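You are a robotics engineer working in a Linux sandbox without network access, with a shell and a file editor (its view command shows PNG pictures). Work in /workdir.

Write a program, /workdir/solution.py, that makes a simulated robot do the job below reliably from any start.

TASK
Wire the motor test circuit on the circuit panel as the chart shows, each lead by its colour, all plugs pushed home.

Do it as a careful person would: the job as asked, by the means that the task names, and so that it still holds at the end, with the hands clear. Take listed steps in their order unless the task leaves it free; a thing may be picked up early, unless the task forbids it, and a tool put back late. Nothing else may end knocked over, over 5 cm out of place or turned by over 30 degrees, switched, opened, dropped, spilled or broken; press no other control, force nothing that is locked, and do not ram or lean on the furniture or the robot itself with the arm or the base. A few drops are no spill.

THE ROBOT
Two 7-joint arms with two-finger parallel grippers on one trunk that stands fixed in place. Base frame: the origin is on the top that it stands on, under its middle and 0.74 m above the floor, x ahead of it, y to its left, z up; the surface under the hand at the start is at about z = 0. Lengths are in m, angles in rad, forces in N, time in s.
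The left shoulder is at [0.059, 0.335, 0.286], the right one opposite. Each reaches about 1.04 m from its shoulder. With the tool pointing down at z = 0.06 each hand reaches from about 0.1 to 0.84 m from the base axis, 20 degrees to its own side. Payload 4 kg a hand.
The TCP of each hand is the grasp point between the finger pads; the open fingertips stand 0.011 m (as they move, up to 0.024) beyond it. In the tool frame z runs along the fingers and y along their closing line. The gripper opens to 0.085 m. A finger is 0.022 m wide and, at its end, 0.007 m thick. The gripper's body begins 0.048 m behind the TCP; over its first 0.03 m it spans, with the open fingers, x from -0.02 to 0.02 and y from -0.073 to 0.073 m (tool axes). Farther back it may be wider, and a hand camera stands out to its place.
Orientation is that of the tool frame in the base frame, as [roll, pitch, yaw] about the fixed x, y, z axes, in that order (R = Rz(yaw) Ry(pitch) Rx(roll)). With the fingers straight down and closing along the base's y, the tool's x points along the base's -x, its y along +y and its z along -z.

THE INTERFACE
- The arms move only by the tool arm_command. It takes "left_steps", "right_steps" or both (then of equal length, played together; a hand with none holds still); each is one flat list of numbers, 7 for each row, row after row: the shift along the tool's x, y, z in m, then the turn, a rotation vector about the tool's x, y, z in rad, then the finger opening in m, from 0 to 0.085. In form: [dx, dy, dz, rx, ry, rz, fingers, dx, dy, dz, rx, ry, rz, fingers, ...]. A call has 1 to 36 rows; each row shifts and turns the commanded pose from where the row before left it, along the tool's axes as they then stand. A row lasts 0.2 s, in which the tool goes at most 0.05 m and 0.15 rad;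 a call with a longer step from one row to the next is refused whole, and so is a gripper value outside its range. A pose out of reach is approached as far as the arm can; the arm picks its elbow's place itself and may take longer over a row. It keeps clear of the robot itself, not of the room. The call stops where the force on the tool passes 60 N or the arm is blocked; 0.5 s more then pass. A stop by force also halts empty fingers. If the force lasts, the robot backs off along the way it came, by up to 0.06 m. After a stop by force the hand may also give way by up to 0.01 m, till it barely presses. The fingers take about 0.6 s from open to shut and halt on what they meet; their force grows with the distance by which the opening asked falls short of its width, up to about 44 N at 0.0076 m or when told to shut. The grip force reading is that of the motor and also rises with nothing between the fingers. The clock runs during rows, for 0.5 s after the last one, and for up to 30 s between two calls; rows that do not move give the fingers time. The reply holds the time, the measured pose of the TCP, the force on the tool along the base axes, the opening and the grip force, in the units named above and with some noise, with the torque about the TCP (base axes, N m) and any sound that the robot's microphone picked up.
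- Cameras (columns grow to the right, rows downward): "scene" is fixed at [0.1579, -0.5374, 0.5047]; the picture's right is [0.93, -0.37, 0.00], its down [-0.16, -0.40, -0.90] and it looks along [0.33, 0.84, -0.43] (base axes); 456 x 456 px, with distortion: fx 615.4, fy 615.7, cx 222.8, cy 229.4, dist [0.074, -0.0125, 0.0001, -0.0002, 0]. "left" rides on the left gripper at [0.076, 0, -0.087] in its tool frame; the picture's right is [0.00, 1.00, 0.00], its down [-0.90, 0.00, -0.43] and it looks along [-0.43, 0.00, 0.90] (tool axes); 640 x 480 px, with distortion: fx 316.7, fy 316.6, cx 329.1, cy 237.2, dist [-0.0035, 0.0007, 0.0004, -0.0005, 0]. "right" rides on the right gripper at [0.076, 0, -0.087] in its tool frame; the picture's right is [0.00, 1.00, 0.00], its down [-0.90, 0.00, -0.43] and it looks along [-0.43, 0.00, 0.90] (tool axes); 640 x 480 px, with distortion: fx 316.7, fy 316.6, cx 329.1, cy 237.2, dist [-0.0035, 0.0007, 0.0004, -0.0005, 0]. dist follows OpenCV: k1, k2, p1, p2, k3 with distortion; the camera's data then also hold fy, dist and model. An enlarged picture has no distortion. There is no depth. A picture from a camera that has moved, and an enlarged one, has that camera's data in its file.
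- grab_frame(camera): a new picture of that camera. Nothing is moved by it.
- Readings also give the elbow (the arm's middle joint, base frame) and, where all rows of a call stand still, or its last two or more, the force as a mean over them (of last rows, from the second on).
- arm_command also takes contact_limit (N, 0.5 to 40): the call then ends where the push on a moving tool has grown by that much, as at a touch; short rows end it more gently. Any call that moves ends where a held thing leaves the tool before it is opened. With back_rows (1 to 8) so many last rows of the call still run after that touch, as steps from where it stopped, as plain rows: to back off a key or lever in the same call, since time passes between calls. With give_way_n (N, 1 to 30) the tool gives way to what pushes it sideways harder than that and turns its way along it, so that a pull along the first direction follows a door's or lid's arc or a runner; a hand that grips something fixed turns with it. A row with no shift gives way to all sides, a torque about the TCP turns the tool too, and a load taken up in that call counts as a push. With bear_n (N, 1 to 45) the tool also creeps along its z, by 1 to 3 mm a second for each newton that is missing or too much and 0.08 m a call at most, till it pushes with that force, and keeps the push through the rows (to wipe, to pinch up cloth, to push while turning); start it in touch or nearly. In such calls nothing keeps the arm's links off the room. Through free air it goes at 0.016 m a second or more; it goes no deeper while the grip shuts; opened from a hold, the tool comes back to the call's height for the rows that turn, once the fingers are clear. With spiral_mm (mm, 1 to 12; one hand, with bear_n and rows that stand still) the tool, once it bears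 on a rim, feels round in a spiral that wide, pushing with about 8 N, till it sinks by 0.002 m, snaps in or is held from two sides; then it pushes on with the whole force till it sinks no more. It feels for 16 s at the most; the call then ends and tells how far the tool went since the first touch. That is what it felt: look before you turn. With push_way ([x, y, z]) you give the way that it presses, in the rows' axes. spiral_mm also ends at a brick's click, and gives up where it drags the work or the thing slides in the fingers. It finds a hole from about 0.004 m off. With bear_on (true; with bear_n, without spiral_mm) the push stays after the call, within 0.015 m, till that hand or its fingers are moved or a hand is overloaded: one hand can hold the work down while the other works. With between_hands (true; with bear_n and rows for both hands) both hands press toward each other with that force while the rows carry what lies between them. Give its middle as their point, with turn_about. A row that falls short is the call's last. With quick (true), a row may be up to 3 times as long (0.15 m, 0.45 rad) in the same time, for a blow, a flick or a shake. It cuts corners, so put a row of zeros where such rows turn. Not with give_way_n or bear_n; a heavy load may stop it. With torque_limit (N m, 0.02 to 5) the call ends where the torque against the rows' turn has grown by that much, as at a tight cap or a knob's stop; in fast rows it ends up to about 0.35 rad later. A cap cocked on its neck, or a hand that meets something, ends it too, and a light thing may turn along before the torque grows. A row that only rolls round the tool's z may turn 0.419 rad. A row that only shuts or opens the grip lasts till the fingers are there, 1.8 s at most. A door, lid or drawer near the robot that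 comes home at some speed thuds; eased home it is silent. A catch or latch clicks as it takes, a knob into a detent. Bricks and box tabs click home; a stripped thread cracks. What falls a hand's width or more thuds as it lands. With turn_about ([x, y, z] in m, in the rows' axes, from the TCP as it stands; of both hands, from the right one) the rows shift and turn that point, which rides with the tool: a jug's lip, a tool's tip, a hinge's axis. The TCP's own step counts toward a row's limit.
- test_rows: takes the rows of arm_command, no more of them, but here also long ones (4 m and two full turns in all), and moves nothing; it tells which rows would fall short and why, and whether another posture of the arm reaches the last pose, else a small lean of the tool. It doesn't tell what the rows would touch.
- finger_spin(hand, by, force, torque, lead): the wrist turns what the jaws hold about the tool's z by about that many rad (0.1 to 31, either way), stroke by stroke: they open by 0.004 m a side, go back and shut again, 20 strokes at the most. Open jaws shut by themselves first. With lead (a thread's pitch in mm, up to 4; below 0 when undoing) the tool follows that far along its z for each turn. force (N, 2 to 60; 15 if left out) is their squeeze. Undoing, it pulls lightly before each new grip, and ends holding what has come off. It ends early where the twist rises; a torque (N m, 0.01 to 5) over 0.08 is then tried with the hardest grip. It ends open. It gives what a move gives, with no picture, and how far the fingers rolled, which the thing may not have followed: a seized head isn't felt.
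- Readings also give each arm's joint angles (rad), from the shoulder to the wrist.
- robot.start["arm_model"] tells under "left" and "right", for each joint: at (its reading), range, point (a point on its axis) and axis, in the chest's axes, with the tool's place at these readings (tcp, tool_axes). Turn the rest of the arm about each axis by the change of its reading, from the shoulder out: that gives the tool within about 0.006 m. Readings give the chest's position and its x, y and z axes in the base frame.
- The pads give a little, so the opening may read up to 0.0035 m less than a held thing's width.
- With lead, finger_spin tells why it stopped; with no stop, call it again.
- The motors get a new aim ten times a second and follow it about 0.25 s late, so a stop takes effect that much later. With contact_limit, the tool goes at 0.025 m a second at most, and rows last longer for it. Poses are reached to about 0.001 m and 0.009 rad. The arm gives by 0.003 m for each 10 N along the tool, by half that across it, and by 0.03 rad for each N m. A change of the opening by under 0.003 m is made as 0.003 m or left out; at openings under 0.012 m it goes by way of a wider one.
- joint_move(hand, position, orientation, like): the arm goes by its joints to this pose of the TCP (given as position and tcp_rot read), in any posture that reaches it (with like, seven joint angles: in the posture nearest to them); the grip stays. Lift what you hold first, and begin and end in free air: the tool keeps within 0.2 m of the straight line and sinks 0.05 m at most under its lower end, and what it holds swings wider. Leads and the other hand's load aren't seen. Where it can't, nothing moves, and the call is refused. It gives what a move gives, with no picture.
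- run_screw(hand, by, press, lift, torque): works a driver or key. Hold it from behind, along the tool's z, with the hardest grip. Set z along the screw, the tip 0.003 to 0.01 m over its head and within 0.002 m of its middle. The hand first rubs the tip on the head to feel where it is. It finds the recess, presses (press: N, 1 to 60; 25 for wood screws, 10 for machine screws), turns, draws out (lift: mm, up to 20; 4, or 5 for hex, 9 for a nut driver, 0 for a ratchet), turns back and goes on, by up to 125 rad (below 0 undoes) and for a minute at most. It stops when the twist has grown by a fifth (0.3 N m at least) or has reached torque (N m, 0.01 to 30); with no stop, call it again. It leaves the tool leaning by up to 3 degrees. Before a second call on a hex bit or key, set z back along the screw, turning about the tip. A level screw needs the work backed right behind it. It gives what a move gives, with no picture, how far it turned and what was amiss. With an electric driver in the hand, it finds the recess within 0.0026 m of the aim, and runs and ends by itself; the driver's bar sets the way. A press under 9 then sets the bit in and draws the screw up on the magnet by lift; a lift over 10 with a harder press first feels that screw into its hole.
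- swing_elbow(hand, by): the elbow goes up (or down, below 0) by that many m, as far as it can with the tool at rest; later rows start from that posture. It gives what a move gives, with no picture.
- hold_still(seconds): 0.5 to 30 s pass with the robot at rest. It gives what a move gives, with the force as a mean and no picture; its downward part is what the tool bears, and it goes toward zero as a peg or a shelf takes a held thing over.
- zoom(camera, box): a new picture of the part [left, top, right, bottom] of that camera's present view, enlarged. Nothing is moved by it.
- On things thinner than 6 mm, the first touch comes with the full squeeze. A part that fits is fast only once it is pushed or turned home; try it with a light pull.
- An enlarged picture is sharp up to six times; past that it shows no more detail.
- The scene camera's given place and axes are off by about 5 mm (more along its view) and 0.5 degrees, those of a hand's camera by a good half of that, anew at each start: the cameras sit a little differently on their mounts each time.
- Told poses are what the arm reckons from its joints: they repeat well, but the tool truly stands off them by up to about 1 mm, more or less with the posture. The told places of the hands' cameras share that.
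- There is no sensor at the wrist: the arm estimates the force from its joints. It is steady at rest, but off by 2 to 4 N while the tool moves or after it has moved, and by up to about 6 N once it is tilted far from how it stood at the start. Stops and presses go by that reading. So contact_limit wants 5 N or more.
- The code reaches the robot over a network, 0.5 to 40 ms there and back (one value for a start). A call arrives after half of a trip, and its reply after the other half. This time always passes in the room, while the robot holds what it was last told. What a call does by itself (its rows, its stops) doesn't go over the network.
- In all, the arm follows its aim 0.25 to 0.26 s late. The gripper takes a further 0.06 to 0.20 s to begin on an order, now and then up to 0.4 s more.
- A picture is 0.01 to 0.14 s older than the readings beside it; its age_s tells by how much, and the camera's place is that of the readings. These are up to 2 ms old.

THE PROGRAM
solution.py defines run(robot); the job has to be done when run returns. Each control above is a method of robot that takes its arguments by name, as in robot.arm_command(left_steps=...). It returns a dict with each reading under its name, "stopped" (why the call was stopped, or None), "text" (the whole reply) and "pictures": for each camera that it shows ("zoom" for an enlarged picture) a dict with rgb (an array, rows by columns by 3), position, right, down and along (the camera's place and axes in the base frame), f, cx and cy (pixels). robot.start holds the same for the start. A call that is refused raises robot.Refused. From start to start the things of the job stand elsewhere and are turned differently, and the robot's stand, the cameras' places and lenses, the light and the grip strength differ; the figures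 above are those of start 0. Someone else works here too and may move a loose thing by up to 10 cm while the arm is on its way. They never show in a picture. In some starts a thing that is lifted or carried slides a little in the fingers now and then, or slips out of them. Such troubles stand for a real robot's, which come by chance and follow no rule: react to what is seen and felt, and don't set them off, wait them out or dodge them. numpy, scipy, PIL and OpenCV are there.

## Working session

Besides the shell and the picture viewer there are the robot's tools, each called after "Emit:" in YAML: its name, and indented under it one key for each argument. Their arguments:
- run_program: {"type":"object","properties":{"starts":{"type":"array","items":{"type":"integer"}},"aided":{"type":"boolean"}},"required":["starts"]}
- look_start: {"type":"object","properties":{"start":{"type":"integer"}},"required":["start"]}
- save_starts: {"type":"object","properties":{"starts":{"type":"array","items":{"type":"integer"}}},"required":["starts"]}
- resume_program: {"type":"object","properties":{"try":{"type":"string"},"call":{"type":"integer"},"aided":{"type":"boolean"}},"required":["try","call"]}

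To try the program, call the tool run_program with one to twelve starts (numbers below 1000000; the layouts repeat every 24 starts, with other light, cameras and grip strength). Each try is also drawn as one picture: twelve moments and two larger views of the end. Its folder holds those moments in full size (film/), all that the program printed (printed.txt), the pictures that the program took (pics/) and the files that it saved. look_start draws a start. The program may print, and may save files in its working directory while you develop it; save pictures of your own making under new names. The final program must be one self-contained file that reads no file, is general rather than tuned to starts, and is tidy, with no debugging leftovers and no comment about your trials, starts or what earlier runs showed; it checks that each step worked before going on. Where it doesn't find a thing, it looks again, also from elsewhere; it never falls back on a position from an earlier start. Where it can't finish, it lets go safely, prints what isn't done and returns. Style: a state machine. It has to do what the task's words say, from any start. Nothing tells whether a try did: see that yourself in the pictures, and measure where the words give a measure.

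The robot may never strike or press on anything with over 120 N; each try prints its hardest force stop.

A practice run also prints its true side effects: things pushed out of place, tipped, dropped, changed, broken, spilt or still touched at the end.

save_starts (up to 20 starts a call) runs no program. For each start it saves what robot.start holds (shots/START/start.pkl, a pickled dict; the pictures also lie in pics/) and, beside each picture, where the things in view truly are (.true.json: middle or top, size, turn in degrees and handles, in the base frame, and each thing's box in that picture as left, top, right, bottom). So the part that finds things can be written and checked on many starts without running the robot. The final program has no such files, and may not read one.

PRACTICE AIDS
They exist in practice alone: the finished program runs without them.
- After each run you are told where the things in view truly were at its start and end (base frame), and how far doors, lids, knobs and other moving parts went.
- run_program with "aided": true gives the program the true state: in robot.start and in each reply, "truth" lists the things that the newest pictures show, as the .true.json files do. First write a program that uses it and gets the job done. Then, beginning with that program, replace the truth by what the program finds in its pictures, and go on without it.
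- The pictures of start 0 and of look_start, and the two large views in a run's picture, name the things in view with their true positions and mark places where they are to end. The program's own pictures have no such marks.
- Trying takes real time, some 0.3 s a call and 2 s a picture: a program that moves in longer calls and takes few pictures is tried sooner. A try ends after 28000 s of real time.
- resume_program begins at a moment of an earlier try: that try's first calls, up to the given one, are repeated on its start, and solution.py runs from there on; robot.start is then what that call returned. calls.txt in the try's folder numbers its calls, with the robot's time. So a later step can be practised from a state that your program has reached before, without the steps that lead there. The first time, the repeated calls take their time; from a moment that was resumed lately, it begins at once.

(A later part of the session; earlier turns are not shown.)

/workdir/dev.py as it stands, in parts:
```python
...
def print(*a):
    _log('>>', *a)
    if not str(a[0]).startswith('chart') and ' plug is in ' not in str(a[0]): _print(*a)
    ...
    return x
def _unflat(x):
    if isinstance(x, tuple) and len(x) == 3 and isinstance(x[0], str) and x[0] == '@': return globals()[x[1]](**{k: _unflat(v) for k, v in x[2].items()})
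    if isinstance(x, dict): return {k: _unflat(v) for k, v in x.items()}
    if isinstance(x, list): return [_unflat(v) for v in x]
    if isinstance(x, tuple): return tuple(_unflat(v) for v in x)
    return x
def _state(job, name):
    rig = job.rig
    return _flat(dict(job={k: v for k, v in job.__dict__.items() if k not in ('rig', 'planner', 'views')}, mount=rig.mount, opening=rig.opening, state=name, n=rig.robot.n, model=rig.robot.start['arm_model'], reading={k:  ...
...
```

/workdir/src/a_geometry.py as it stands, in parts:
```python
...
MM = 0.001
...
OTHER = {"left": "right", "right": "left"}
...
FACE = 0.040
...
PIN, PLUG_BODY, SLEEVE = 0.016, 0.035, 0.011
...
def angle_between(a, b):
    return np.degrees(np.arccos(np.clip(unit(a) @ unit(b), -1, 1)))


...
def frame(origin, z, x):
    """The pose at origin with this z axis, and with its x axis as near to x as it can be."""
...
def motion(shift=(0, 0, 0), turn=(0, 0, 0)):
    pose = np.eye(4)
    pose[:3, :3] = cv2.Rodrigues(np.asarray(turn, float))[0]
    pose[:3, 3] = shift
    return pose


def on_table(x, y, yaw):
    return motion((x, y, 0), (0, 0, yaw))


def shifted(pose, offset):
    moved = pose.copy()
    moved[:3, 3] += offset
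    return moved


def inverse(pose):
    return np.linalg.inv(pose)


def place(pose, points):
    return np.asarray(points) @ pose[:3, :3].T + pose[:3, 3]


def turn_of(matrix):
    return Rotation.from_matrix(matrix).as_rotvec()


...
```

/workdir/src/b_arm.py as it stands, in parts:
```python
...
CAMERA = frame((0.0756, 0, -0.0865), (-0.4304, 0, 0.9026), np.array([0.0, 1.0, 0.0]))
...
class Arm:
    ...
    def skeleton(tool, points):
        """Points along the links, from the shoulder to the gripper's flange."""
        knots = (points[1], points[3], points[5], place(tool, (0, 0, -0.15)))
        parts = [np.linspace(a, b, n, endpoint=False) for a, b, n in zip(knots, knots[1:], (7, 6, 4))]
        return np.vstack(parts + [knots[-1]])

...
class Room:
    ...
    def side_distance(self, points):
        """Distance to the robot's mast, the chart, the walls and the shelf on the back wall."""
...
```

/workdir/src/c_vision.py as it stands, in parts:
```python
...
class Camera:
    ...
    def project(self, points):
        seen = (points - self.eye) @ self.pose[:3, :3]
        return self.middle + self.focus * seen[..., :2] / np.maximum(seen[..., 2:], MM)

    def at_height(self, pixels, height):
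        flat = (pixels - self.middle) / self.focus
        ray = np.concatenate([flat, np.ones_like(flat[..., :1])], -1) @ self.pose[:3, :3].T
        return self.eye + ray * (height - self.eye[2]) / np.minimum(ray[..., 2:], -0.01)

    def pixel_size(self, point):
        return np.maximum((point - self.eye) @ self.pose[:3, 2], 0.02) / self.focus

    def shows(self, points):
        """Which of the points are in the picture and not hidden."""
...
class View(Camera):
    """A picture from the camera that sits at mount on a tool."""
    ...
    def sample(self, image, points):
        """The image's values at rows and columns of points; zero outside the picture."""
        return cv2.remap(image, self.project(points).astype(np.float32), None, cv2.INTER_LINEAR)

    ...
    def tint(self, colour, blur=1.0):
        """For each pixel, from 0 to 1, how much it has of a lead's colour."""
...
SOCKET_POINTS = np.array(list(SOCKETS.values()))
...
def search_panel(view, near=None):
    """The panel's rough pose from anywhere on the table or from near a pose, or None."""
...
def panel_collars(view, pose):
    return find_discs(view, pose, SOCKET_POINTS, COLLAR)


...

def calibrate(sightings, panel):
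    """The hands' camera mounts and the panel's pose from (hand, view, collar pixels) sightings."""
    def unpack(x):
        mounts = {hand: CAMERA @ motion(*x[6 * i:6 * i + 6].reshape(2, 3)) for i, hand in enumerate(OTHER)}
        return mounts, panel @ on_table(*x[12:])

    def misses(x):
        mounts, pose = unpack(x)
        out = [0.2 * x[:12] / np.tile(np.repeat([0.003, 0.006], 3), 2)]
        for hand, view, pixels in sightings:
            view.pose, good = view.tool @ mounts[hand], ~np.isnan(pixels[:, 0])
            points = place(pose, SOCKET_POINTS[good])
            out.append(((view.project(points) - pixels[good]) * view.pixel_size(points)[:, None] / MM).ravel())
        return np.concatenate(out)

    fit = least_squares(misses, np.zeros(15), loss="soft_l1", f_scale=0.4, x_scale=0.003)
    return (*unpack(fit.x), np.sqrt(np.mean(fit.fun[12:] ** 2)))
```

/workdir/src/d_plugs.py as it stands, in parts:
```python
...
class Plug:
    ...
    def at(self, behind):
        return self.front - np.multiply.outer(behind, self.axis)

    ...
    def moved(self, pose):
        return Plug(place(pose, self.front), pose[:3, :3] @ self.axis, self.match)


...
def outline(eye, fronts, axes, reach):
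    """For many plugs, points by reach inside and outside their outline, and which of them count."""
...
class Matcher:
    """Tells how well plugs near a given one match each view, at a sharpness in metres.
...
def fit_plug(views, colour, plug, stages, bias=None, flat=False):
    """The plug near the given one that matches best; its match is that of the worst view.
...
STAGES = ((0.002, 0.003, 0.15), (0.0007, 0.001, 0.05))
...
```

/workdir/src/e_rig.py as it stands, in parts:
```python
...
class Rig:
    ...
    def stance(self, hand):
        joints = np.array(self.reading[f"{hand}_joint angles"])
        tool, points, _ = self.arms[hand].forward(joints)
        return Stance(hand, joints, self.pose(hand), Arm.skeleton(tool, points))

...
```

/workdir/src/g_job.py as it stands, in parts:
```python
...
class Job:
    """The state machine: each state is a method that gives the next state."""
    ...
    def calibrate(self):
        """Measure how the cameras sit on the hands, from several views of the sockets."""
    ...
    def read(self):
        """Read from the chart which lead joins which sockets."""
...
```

View /workdir/runs/012_start5/film.png

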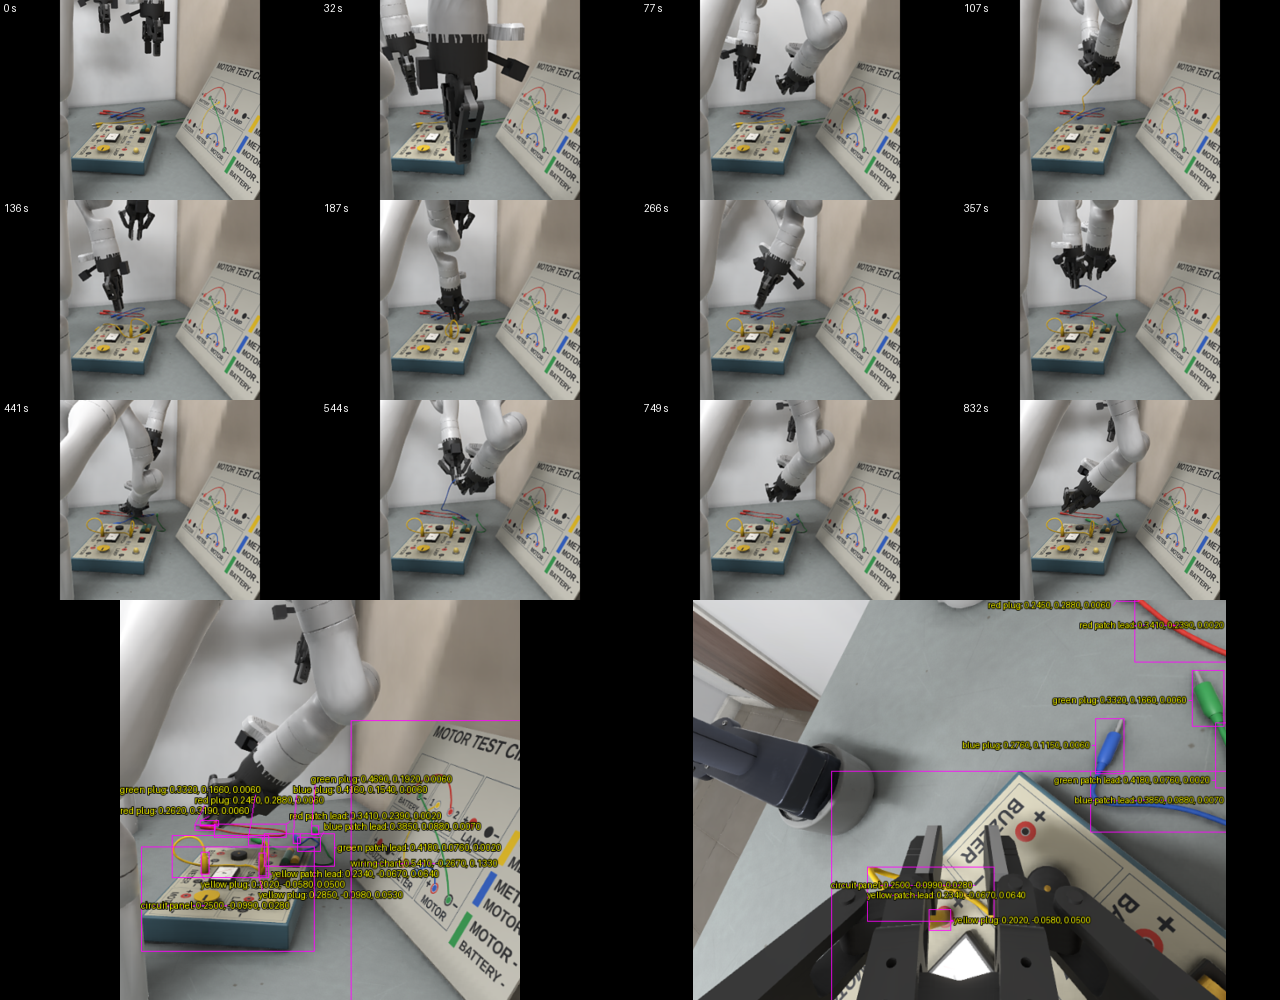

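```bash
cd /workdir; df -h . | tail -1; ls runs/012_start0/pics | grep png | tr '\n' ' ' | cut -c1-900; echo; grep -n "zoom" runs/012_start0/calls.txt | head -24 | cut -c1-60 | tr '\n' ';'; echo; sed -n 58,66p runs/012_start5/calls.txt | cut -c1-260; grep -n "did not arrive" runs/012_start5/log.txt | head -4 | cut -c1-250; ls runs/012_start5 | grep view_ | wc -l
```

```text
/dev/vda        252G  1.8G   80G   3% /
000_left.png 000_right.png 000_scene.png 003_zoom.png 004_zoom.png 007_zoom.png 009_zoom.png 012_zoom.png 017_zoom.png 019_zoom.png 022_zoom.png 024_zoom.png 028_zoom.png 033_zoom.png 040_zoom.png 041_zoom.png 044_zoom.png 053_zoom.png 054_zoom.png 065_zoom.png 066_zoom.png 067_zoom.png 079_zoom.png 080_zoom.png 082_zoom.png 090_zoom.png 091_zoom.png 104_zoom.png 105_zoom.png 107_zoom.png 115_zoom.png 116_zoom.png 128_zoom.png 129_zoom.png 131_zoom.png 139_zoom.png 140_zoom.png 152_zoom.png 153_zoom.png 156_zoom.png 164_zoom.png 165_zoom.png 177_zoom.png 178_zoom.png 180_zoom.png 188_zoom.png 189_zoom.png 200_zoom.png 201_zoom.png 203_zoom.png 211_zoom.png 212_zoom.png 223_zoom.png 224_zoom.png 226_zoom.png 232_zoom.png 233_zoom.png 235_zoom.png 243_zoom.png 244_zoom.png 255_zoom.png 256_zoom.png 259_zoom.png 265_zoom.png 266_zoom.png 269_zoom.png 276_zoom.png 277_zoom.png 288_zoom.png 2

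3:3 2.9 s zoom;4:4 3.1 s zoom;6:6 7.1 s zoom;8:8 11.0 s zoom;10:10 14.9 s zoom;14:14 23.6 s zoom;16:16 27.6 s zoom;18:18 31.5 s zoom;20:20 35.4 s zoom;23:23 42.9 s zoom;26:26 54.4 s zoom;31:31 73.9 s zoom;32:32 73.9 s zoom;34:34 104.0 s zoom;41:41 141.9 s zoom;42:42 141.9 s zoom;51:51 158.0 s zoom;52:52 158.1 s zoom;53:53 158.2 s zoom;63:63 179.6 s zoom;64:64 179.7 s zoom;66:66 183.9 s zoom;73:73 195.8 s zoom;74:74 195.8 s zoom;
58 118.8 s arm_command
59 120.6 s arm_command
60 123.9 s arm_command
61 125.3 s arm_command
62 127.4 s arm_command
63 129.8 s arm_command
64 130.7 s arm_command
65 131.7 s arm_command
66 133.3 s swing_elbow
21:>> insert: the right hand did not arrive (it fell short)
141:>> watch: the right hand did not arrive (stopped in row 2 (right hand): the arm was blocked (upper arm on something outside); the commanded pose is now the measured one)
146:>> watch: the right hand did not arrive (stopped in row 2 (right hand): the arm was blocked (upper arm on something outside); the commanded pose is now the measured one)
151:>> watch: the right hand did not arrive (stopped in row 2 (right hand): the arm was blocked (upper arm on something outside); the commanded pose is now the measured one)
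92
```

```bash
cd /workdir; cat > tmp/lib.py <<'E'
import pickle,sys,json,time,glob,os,re
exec('\n\n'.join(open(f).read() for f in sorted(glob.glob('/workdir/src/*.py'))))
np.set_printoptions(precision=3,suppress=True,linewidth=200)
_d=open('/workdir/dev.py').read(); exec(_d[_d.index('def _unflat'):_d.index('def _state')])
def rundir(r): return glob.glob(f'/workdir/runs/{r.split(":")[0]}_start{r.split(":")[1]}')[0]
def numbers(r,kind='view'): return sorted(int(re.findall(r'(\d+)\.pkl',f)[0]) for f in glob.glob(rundir(r)+f'/{kind}_*.pkl'))
def load_view(r,n):
    d=rundir(r); v=pickle.load(open(f'{d}/view_{n}.pkl','rb'))
    if 'jpg' in v: v['rgb']=cv2.imdecode(v['jpg'],1)
    else:
        pics=sorted(glob.glob(d+'/pics/*_zoom.png'),key=lambda f:int(os.path.basename(f).split('_')[0]))
        v['rgb']=cv2.imread(pics[numbers(r).index(n)])[...,::-1]
    V=View(v,v['tool'],v['mount'],v['screens']); V.truth=v['truth']; V.hand=v['hand']; V.n=n; return V
def load_state(r,n): return _unflat(pickle.load(open(f'{rundir(r)}/state_{n}.pkl','rb')))
def load_job(r,n):
    s=load_state(r,n)
    class R:
        class Refused(Exception): pass
        start=dict(s['reading'],arm_model=s['model'])
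    job=Job(R); job.__dict__.update(s['job']); job.rig.room=job.planner.room=job.room; job.rig.mount=s['mount']; job.rig.opening=s['opening']; return job
def draw(V,plugs=(),mask=False):
    im=np.ascontiguousarray(V.rgb[...,::-1].astype(np.uint8))
    for p in plugs:
        if p is None: continue
        a,b,c=outline(V.eye,p.front[None],p.axis[None],1e-4); ok=(c&V.shows(a))[0]
        for q,o in zip(V.project(a[0]),ok): cv2.circle(im,tuple(int(x) for x in q),3,(255,0,255) if o else (255,255,255),-1 if o else 1)
        cv2.circle(im,tuple(int(x) for x in V.project(p.at(-PIN))),4,(0,255,255),1)
    cv2.putText(im,f'{V.n}{V.hand[0]}',(4,28),0,1,(255,0,255),2); return im
def sheet(ims,cols=4,scale=0.6,name='a'):
    ims=[cv2.resize(i,(int(640*scale),int(480*scale)),interpolation=cv2.INTER_AREA) for i in ims]
    while len(ims)%cols: ims.append(np.zeros_like(ims[0]))
    cv2.imwrite(f'/workdir/tmp/{name}.png',np.vstack([np.hstack(ims[i:i+cols]) for i in range(0,len(ims),cols)]))
E
cat > tmp/rv.py <<'E'
exec(open('/workdir/tmp/lib.py').read())
# rv.py cols scale run:start a-b c ... [run:start ...]
ims=[]
for a in sys.argv[3:]:
    if ':' in a: r=a; continue
    lo,hi=(a.split('-')*2)[:2]
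    ims+=[draw(load_view(r,n)) for n in numbers(r) if int(lo)<=n<=int(hi)]
sheet(ims,int(sys.argv[1]),float(sys.argv[2]))
E
python tmp/rv.py 4 0.65 012:0 31-74 012:5 158-162 181-186
```

```text
(no output)
```

View /workdir/tmp/a.png

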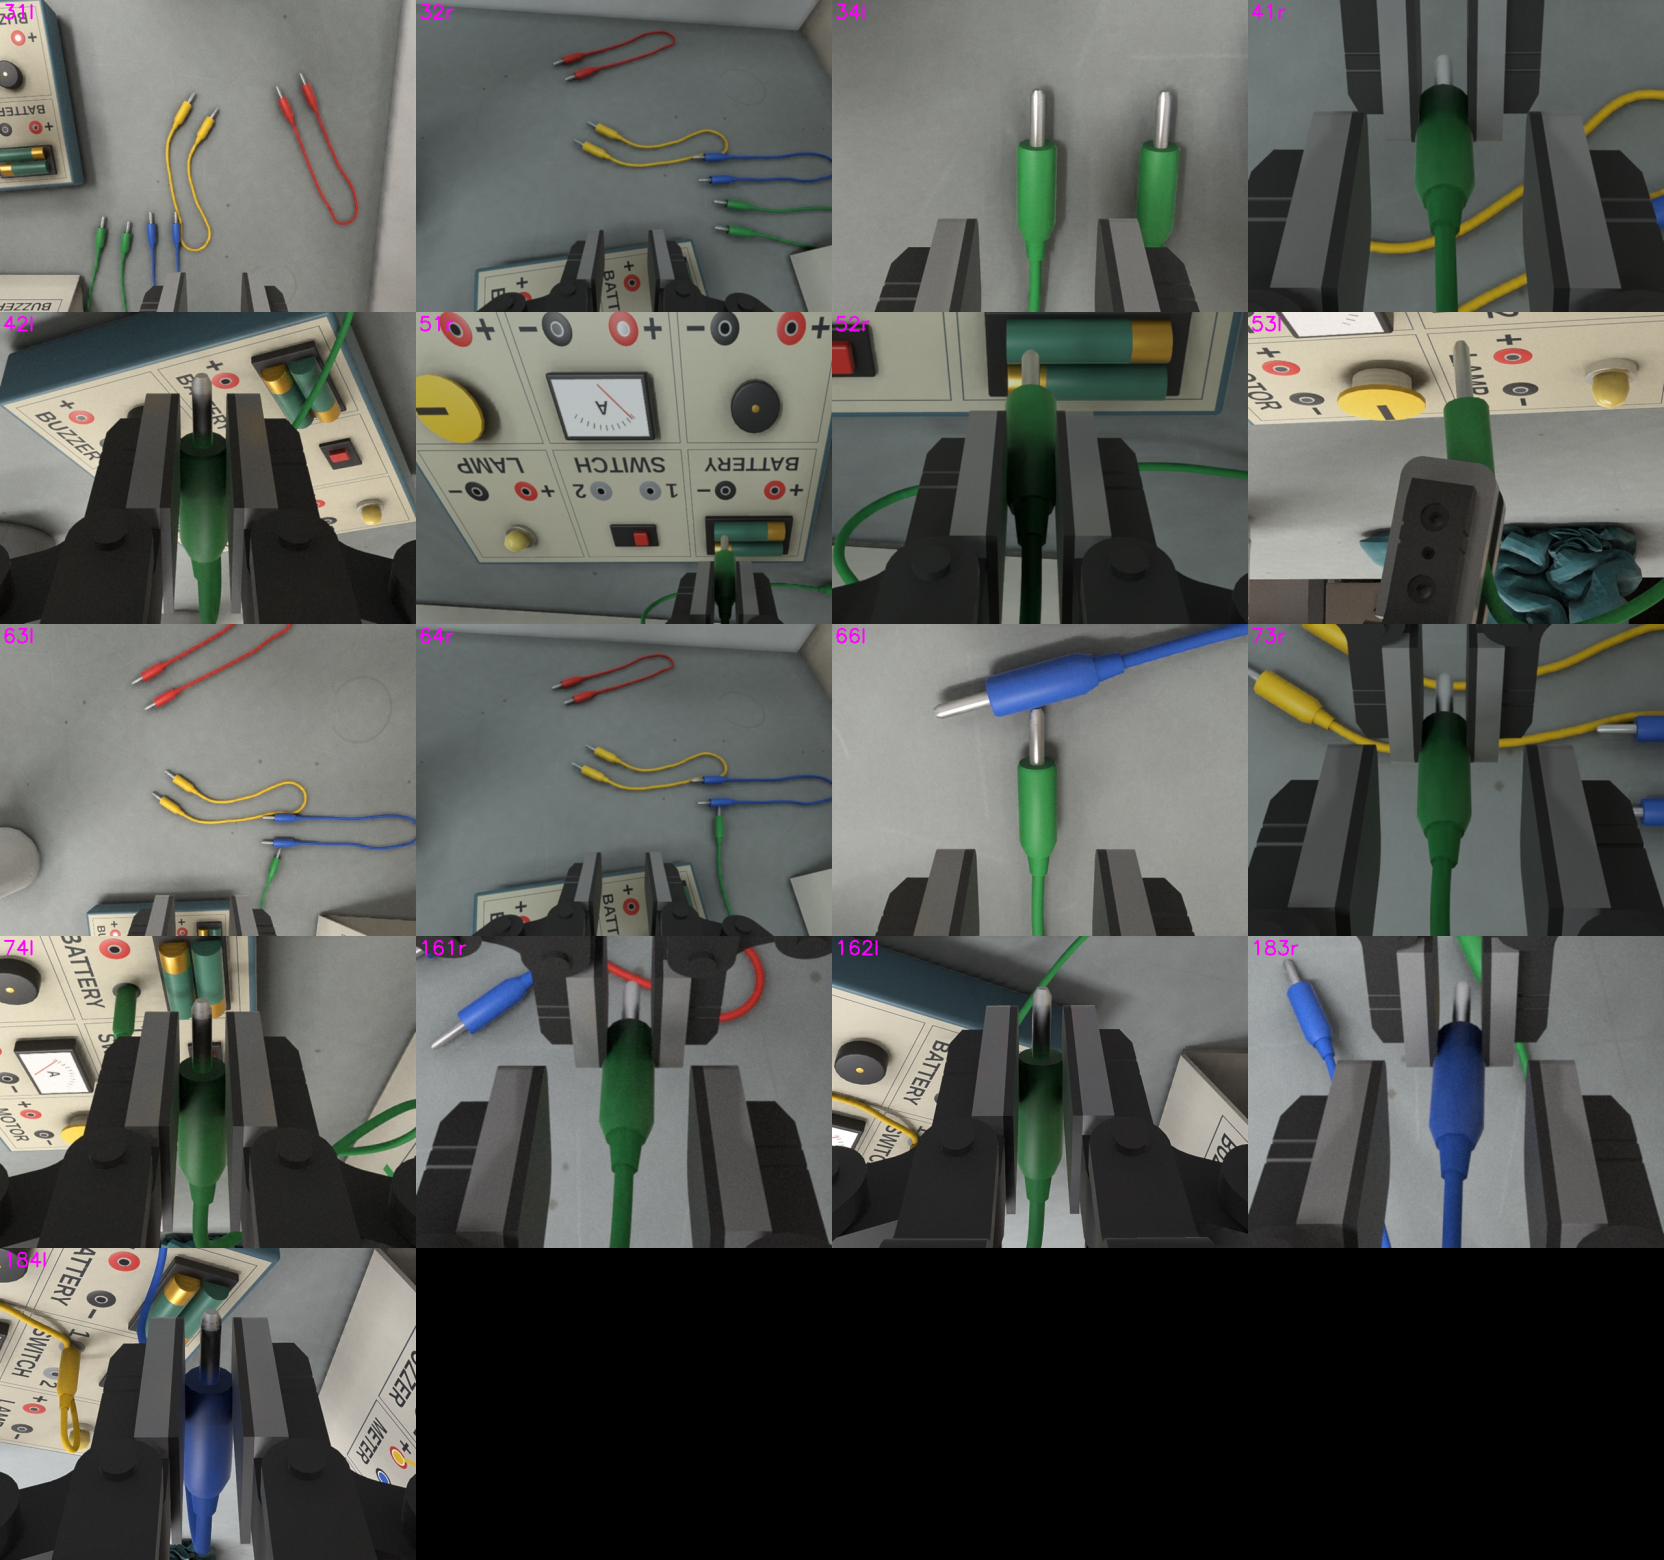

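```bash
cd /workdir; cat > tmp/t5.py <<'E'
exec(open('/workdir/tmp/lib.py').read())
ims=[]
for r,st,ns in(('012:0',38,(41,42)),('012:0',48,(52,53)),('012:0',70,(73,74)),('012:5',180,(183,184))):
    job=load_job(r,st); V=[load_view(r,n) for n in ns]; c=job.errand.colour
    e=job.held.moved([v for v in V if v.hand==job.holder][0].tool)
    p=fit_plug(V,c,e,STAGES); M=Matcher(V,c,p,0.0007)
    T=[t for v in V for t in v.truth if t['name']==c+' plug' and np.linalg.norm(t['centre']-e.middle)<0.02]
    print(r,st,M(p.front[None],p.axis[None]).ravel(),(p.front-e.front)*1000,angle_between(p.axis,e.axis),[((p.at(0.0095)-t['centre'])*1000).round(1) for t in T[:1]])
    for v in V:
        ims.append(draw(v,[p])); t=v.tint(c); v.rgb=np.dstack([t*255]*3); ims.append(draw(v,[e]))
sheet(ims,4,0.6)
E
python tmp/t5.py
```

```text
012:0 38 [0.632 0.383] [-2.875 -1.642  3.551] 7.689292387856637 [array([-2.6, -3.5,  5.6])]
012:0 48 [0.625 0.501] [ 2.492 -1.725 -5.121] 1.7400841922150696 [array([-0.6, -1.9,  1.1])]
012:0 70 [0.702 0.337] [-2.364 -0.407  0.052] 6.589349927200473 [array([-2.1, -1. ,  2.2])]
012:5 180 [0.638 0.251] [0.698 0.166 0.221] 4.8594687425434175 [array([ 0.7, -0.2,  0.9])]
```

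View /workdir/tmp/a.png

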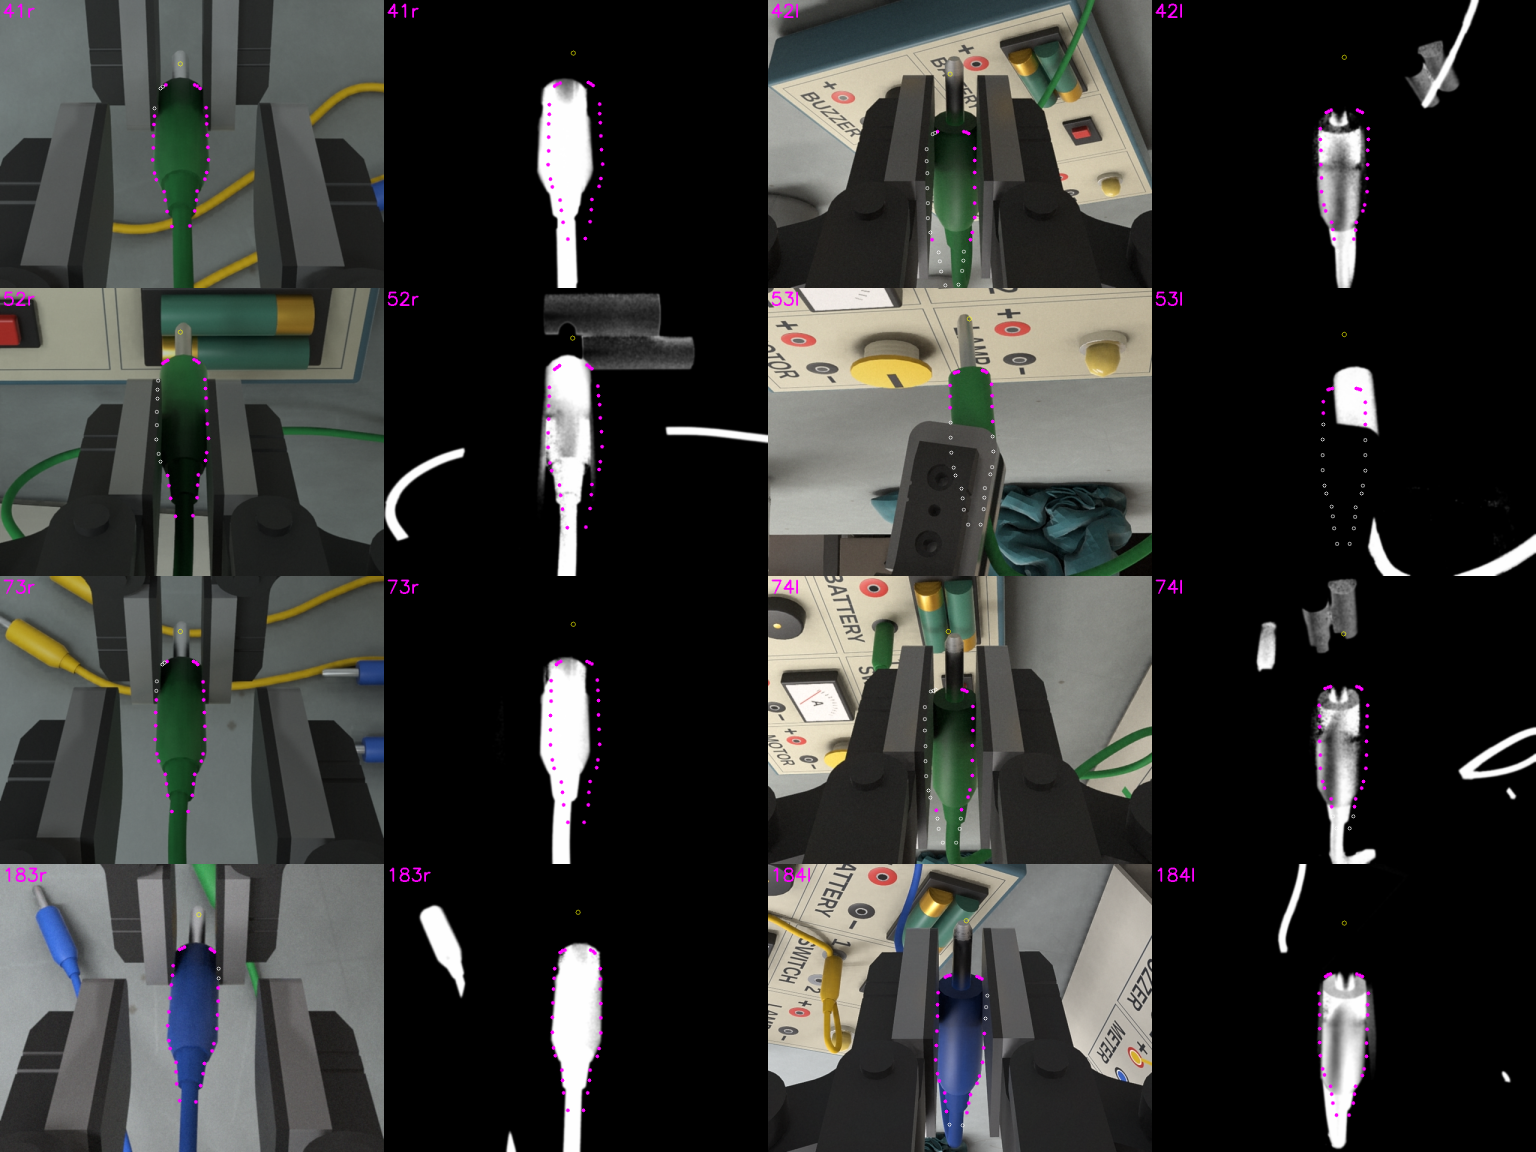

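```bash
cd /workdir; python tmp/rv.py 4 0.7 012:5 52-77 135-139; ls runs/012_start5/film; python - <<'E'
exec(open('/workdir/tmp/lib.py').read())
for r in('012:0',):
    ns=[6,8,10,14,16,18]; V=[load_view(r,n) for n in ns]; P=load_state(r,18)['job']['room'].panel
    S=[(v.hand,v,panel_collars(v,search_panel(v,P))) for v in V]
    m,p,rms=calibrate(S,P)
    for h,v,px in S: e=(v.project(place(p,SOCKET_POINTS))-px)*v.pixel_size(p[:3,3])*1000; print(h,np.nanmean(e,0),np.nanstd(e,0),v.tool[:3,3],v.tool[:3,2])
    for h in m: d=inverse(CAMERA)@m[h]; print(h,d[:3,3]*1000,np.degrees(turn_of(d[:3,:3])))
    pics=sorted(glob.glob(rundir(r)+'/pics/*_zoom.json'))[2:8]
    for v,f in zip(V,pics):
        j=json.load(open(f)); T=frame(j['position'],j['along'],np.array(j['right'])); d=inverse(v.tool@CAMERA)@T; print(d[:3,3]*1000,np.degrees(turn_of(d[:3,:3])),j.get('age_s'))
E
```

```text
00_0s.png
01_32s.png
02_77s.png
03_107s.png
04_136s.png
05_187s.png
06_266s.png
07_357s.png
08_441s.png
09_544s.png
10_749s.png
11_832s.png
right [-0.25   0.376] [0.197 0.176] [0.338 0.137 0.212] [-0.166 -0.002 -0.986]
right [0.187 0.031] [0.078 0.136] [0.277 0.079 0.266] [ 0.004  0.168 -0.986]
right [ 0.008 -0.427] [0.188 0.138] [0.217 0.139 0.212] [ 0.163  0.001 -0.987]
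left [-0.361 -0.176] [0.134 0.242] [0.278 0.076 0.266] [-0.002  0.168 -0.986]
left [-0.173  0.167] [0.301 0.192] [0.217 0.14  0.212] [ 0.165 -0.007 -0.986]
left [1.534 0.02 ] [0.216 0.208] [0.28  0.2   0.267] [ 0.001 -0.163 -0.987]
left [-1.03   6.513  5.157] [0.807 0.357 0.097]
right [-2.013 -0.097 -2.255] [-0.346  0.295  0.129]
[ 0.498  0.009 -0.141] [ 0.028 -0.001  0.035] 0.046
[ 0.824 -1.191 -0.664] [-0.014  0.006  0.037] 0.048
[-0.711 -1.322 -0.608] [ 0.046  0.035 -0.034] 0.039
[-0.608  0.844  0.223] [0.004 0.031 0.06 ] 0.03
[ 1.267 -0.241  0.357] [-0.05   0.089 -0.028] 0.038
[ 0.662 -2.322 -0.377] [0.022 0.019 0.011] 0.04
```

View /workdir/tmp/a.png

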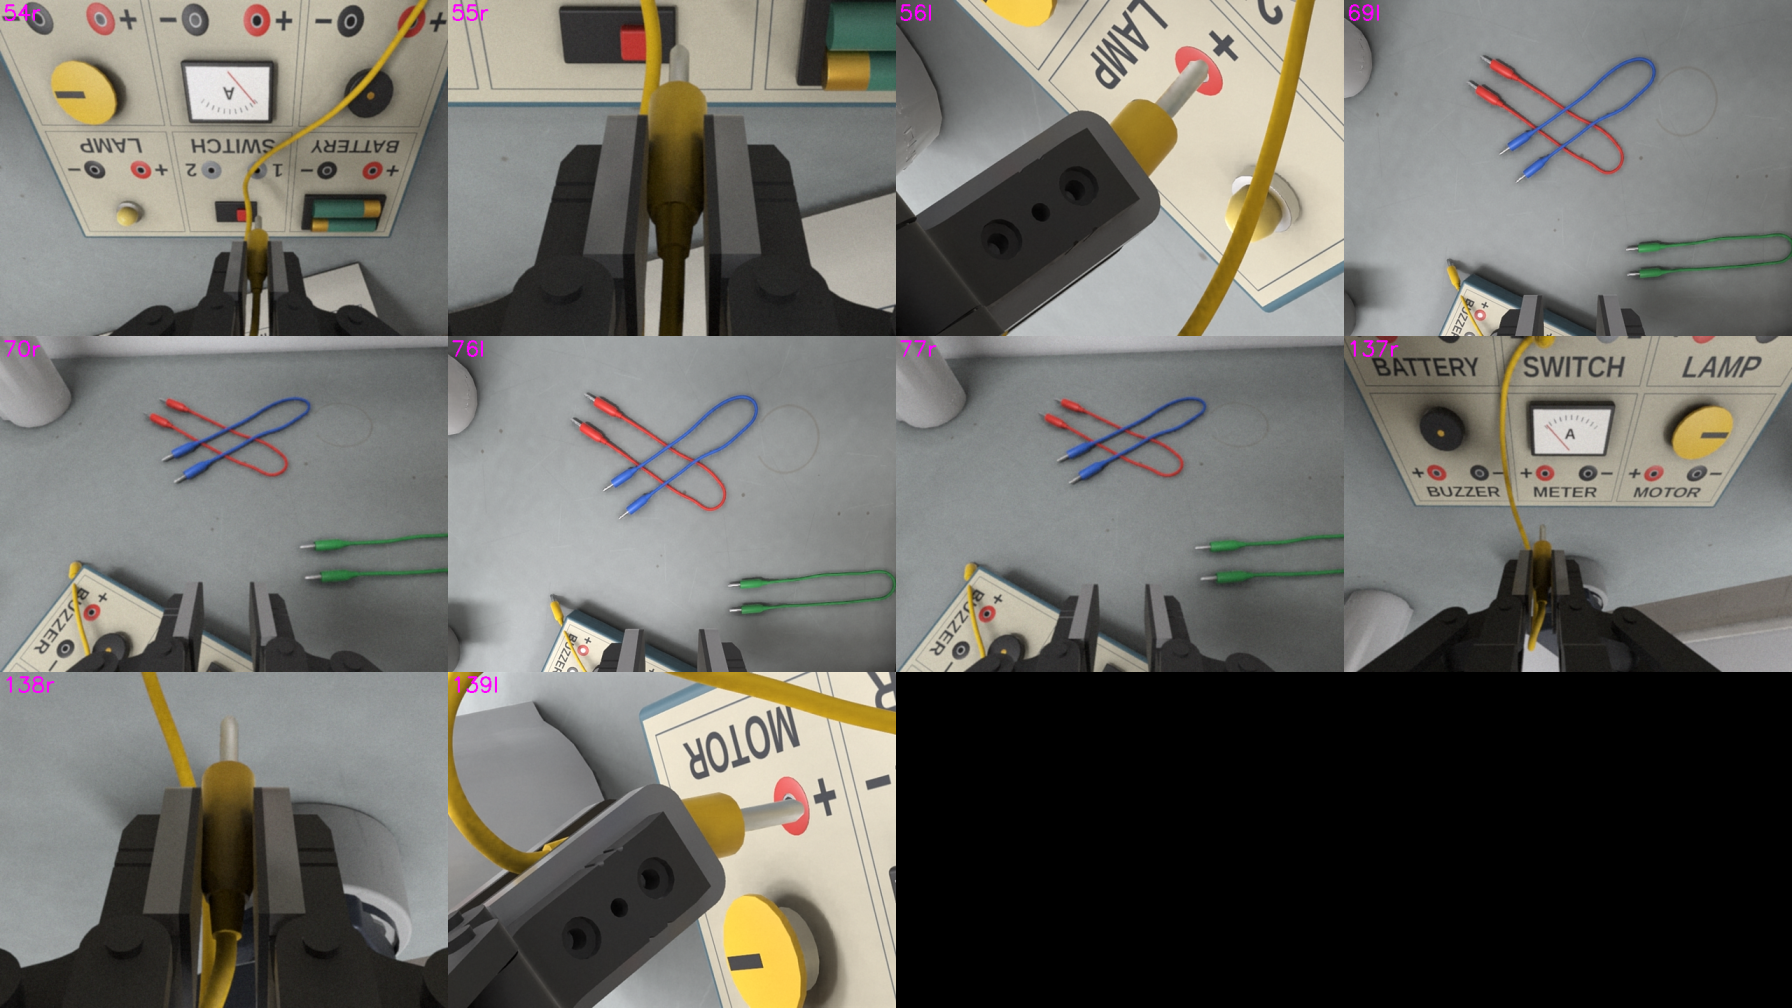

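```bash
cd /workdir; python - <<'E'
s=open('src/c_vision.py').read()
a=s.index('def calibrate')
s=s[:a]+'''def calibrate(sightings, panel):
    """The hands' camera mounts and the panel's pose from (hand, view, collar pixels) sightings.

    Each view may stand a little off its told place. The last result is the typical miss.
    """
    spreads = np.r_[np.tile(np.repeat([0.004, 0.008], 3), 2), np.ones(3), np.full(3 * len(sightings), 0.7 * MM)]

    def unpack(x):
        mounts = {hand: CAMERA @ motion(*x[6 * i:6 * i + 6].reshape(2, 3)) for i, hand in enumerate(OTHER)}
        return mounts, panel @ on_table(*x[12:15])

    def misses(x):
        mounts, pose = unpack(x)
        out = [x / spreads]
        for (hand, view, pixels), offset in zip(sightings, x[15:].reshape(-1, 3)):
            view.pose, good = shifted(view.tool, offset) @ mounts[hand], ~np.isnan(pixels[:, 0])
            points = place(pose, SOCKET_POINTS[good])
            out.append(((view.project(points) - pixels[good]) * view.pixel_size(points)[:, None]).ravel() / 1e-4)
        return np.concatenate(out)

    fit = least_squares(misses, np.zeros(len(spreads)), loss="soft_l1", f_scale=2, x_scale=0.003)
    return (*unpack(fit.x), 1e-4 * np.median(np.abs(fit.fun[len(spreads):])))
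'''
open('src/c_vision.py','w').write(s)
E
cat > tmp/t6.py <<'E'
exec(open('/workdir/tmp/lib.py').read())
for r,held in(('012:0',((42,'green'),(52,'green'),(74,'green'))),('012:5',((162,'green'),(184,'blue'),(55,'yellow'),(138,'yellow')))):
    ns=numbers(r)[2:8]; V=[load_view(r,n) for n in ns]; st=load_state(r,numbers(r,'state')[2]); P=st['job']['room'].panel
    S=[(v.hand,v,panel_collars(v,search_panel(v,P))) for v in V]
    m,p,rms=calibrate(S,P); print(rms*1000)
    E=np.array([place(inverse(p),v.at_height(px,FACE))[:,:2]-SOCKET_POINTS[:,:2] for h,v,px in S])*1000; print(np.nanmean(E,0).T.round(2))
    for h in m:
        for mm in(st['mount'][h],m[h]): d=inverse(CAMERA)@mm; print(h,d[:3,3]*1000,np.degrees(turn_of(d[:3,:3])))
    for n,c in held:
        v=load_view(r,n); o=[]
        for mm in(st['mount'][v.hand],m[v.hand]):
            v.pose=v.tool@mm; ctr=np.array([-0.008,0,0.019]) if v.hand=='left' else np.array([0.001,0,0.03])
            ys=np.arange(-12,12,0.1); t=v.sample(v.tint(c),place(v.tool,ctr+np.outer(ys,(0,MM,0)))[None])[0]>0.3
            o.append((ys[t].min()+ys[t].max())/2)
        print(n,v.hand,np.round(o,2))
E
python tmp/t6.py
```

```text
0.045113075575850245
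[[ 0.02  0.03 -0.07 -0.04 -0.04 -0.01  0.03  0.06  0.02  0.06 -0.04 -0.03]
 [ 0.03  0.04  0.08  0.07  0.02  0.02 -0.02 -0.03 -0.03 -0.05 -0.05 -0.05]]
left [-1.034  6.516  5.159] [0.808 0.358 0.097]
left [0.873 2.419 3.825] [ 0.052  0.075 -0.009]
right [-2.011 -0.095 -2.251] [-0.345  0.295  0.129]
right [ 0.752  1.028 -1.886] [-0.123 -0.188 -0.04 ]
42 left [-0.8   0.45]
52 right [-1.35  0.3 ]
74 left [-0.9   0.55]
0.02676724681814914
[[-0.01  0.03   nan   nan -0.02 -0.04 -0.01  0.02 -0.    0.06 -0.01 -0.02]
 [ 0.05  0.05   nan   nan -0.   -0.01 -0.04 -0.03 -0.02 -0.   -0.    0.  ]]
left [-1.621  0.288 -1.364] [ 0.026  0.264 -0.007]
left [-1.356 -0.142 -1.489] [-0.053  0.189  0.092]
right [ 2.237 -2.896 -4.413] [-0.305  0.12  -0.138]
right [ 2.229 -1.418 -3.938] [-0.014  0.086 -0.016]
162 left [0.75 0.5 ]
184 left [0.4 0.5]
55 right [0.25 0.15]
138 right [0.15 0.1 ]/workdir/tmp/t6.py:6: RuntimeWarning: Mean of empty slice
  E=np.array([place(inverse(p),v.at_height(px,FACE))[:,:2]-SOCKET_POINTS[:,:2] for h,v,px in S])*1000; print(np.nanmean(E,0).T.round(2))
```

```bash
cd /workdir; sed -n 128,146p runs/012_start5/log.txt | cut -c1-170; python - <<'E'
exec(open('/workdir/tmp/lib.py').read())
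r='012:5'; ns=numbers(r,'state'); L=open(rundir(r)+'/log.txt').read().split('\n')
k=[int(re.findall(r'#(\d+)',l)[0]) for l in L[128:146] if re.match('[A-Z_]+ #',l)]
for n in k:
    j=load_job(r,n); s=j.rig.stance('right'); print(n,s.joints,'elbow',s.skeleton[7],j.rig.reading['right_elbow'],'wrist',s.skeleton[13],'tcp',s.pose[:3,3],s.pose[:3,2],(j.room.side_distance(s.skeleton[2:]).min()-0.047).round(3))
print(j.room.walls)
print(''.join(l for l in open(rundir(r)+'/calls.txt') if k[1]-3<=int(l.split()[0])<=k[-1]).replace('\n','; '))
E
```

```text
PICK #326 t=646
HAND_OVER #333 t=666
   meet [0.36  0.116 0.187] (0, 20)
   held [-4.  20.3] ang 88 moved [-0.  -0.2] 2 m 0.39 w 10.8 err [ 0.6 -0.4  0.8] tilt 27/64
INSERT #343 t=684
>> insert: the blue plug is not seen in the fingers
RECOVER #348 t=692
LAY_DOWN #349 t=693
   make room left
WATCH #354 t=711
  #355 swing_elbow: stopped (right hand): the arm was blocked (upper arm on some []
  #357 arm_command: stopped in row 2 (right hand): the arm was blocked (upper ar []
   blue METER - [0.325 0.097 0.005] az -165 el -1 m 0.62 ('left', 1, 0, 0, 0, 0.007) True {'r': 2, 'g': 2, 'b': 2}
>> watch: the right hand did not arrive (stopped in row 2 (right hand): the arm was blocked (upper arm on something outside); the commanded pose is now the measured one)
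RECOVER #357 t=716
WATCH #359 t=718
  #361 arm_command: stopped in row 2 (right hand): the arm was blocked (upper ar []
   blue METER - [0.325 0.097 0.005] az -165 el -1 m 0.62 ('left', 1, 0, 0, 0, 0.007) True {'r': 2, 'g': 2, 'b': 2}
>> watch: the right hand did not arrive (stopped in row 2 (right hand): the arm was blocked (upper arm on something outside); the commanded pose is now the measured one)
333 [ 0.543  0.536  0.433  2.194 -1.393  1.129  2.545] elbow [ 0.249 -0.223  0.646] [0.249, -0.2229, 0.646] wrist [ 0.394 -0.254  0.369] tcp [ 0.368 -0.016  0.172] [-0.085  0.769 -0.634] 0.038
343 [ 0.871  0.419  0.382  2.1   -1.41   0.775  2.162] elbow [ 0.176 -0.201  0.669] [0.1761, -0.2008, 0.6691] wrist [ 0.357 -0.134  0.421] tcp [0.36  0.076 0.194] [ 0.009  0.679 -0.734] 0.074
348 [ 1.375  0.335  0.864  2.246 -0.648  1.002 -0.499] elbow [ 0.095 -0.191  0.682] [0.095, -0.1919, 0.6821] wrist [ 0.292 -0.138  0.442] tcp [ 0.197 -0.093  0.151] [-0.307  0.146 -0.94 ] 0.119
349 [ 1.375  0.335  0.864  2.246 -0.648  1.002 -0.499] elbow [ 0.095 -0.191  0.682] [0.095, -0.1919, 0.6821] wrist [ 0.292 -0.138  0.442] tcp [ 0.197 -0.093  0.151] [-0.307  0.146 -0.94 ] 0.119
354 [ 0.654  0.67   0.363  2.044 -1.667  1.072  2.552] elbow [ 0.272 -0.174  0.614] [0.272, -0.174, 0.6141] wrist [ 0.423 -0.177  0.338] tcp [0.421 0.077 0.16 ] [-0.006  0.818 -0.575] 0.035
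357 [ 0.557  0.658  0.213  2.049 -1.623  0.983  2.56 ] elbow [ 0.282 -0.198  0.618] [0.2829, -0.1981, 0.6182] wrist [ 0.42  -0.175  0.336] tcp [0.41  0.076 0.154] [-0.03   0.811 -0.585] 0.024
359 [ 0.557  0.658  0.211  2.051 -1.625  0.981  2.562] elbow [ 0.282 -0.198  0.618] [0.282, -0.198, 0.6181] wrist [ 0.419 -0.175  0.336] tcp [0.409 0.076 0.154] [-0.028  0.811 -0.585] 0.024
{'left': (array([-0.009,  1.   , -0.   ]), np.float64(0.4376799374474887)), 'back': (array([ 1.   ,  0.009, -0.   ]), np.float64(0.6610000000000001))}
340 680.4 s arm_command; 341 681.5 s arm_command; 342 682.7 s arm_command; 343 684.4 s arm_command; 344 688.8 s arm_command; 345 691.7 s arm_command; 346 691.8 s zoom; 347 691.9 s zoom; 348 691.9 s zoom; 349 693.0 s arm_command; 350 698.0 s arm_command; 351 705.2 s arm_command; 352 706.8 s arm_command; 353 707.9 s arm_command; 354 710.7 s arm_command; 355 711.9 s swing_elbow; 356 715.3 s arm_command; 357 716.4 s arm_command; 358 717.4 s arm_command; 359 718.3 s arm_command; 
```

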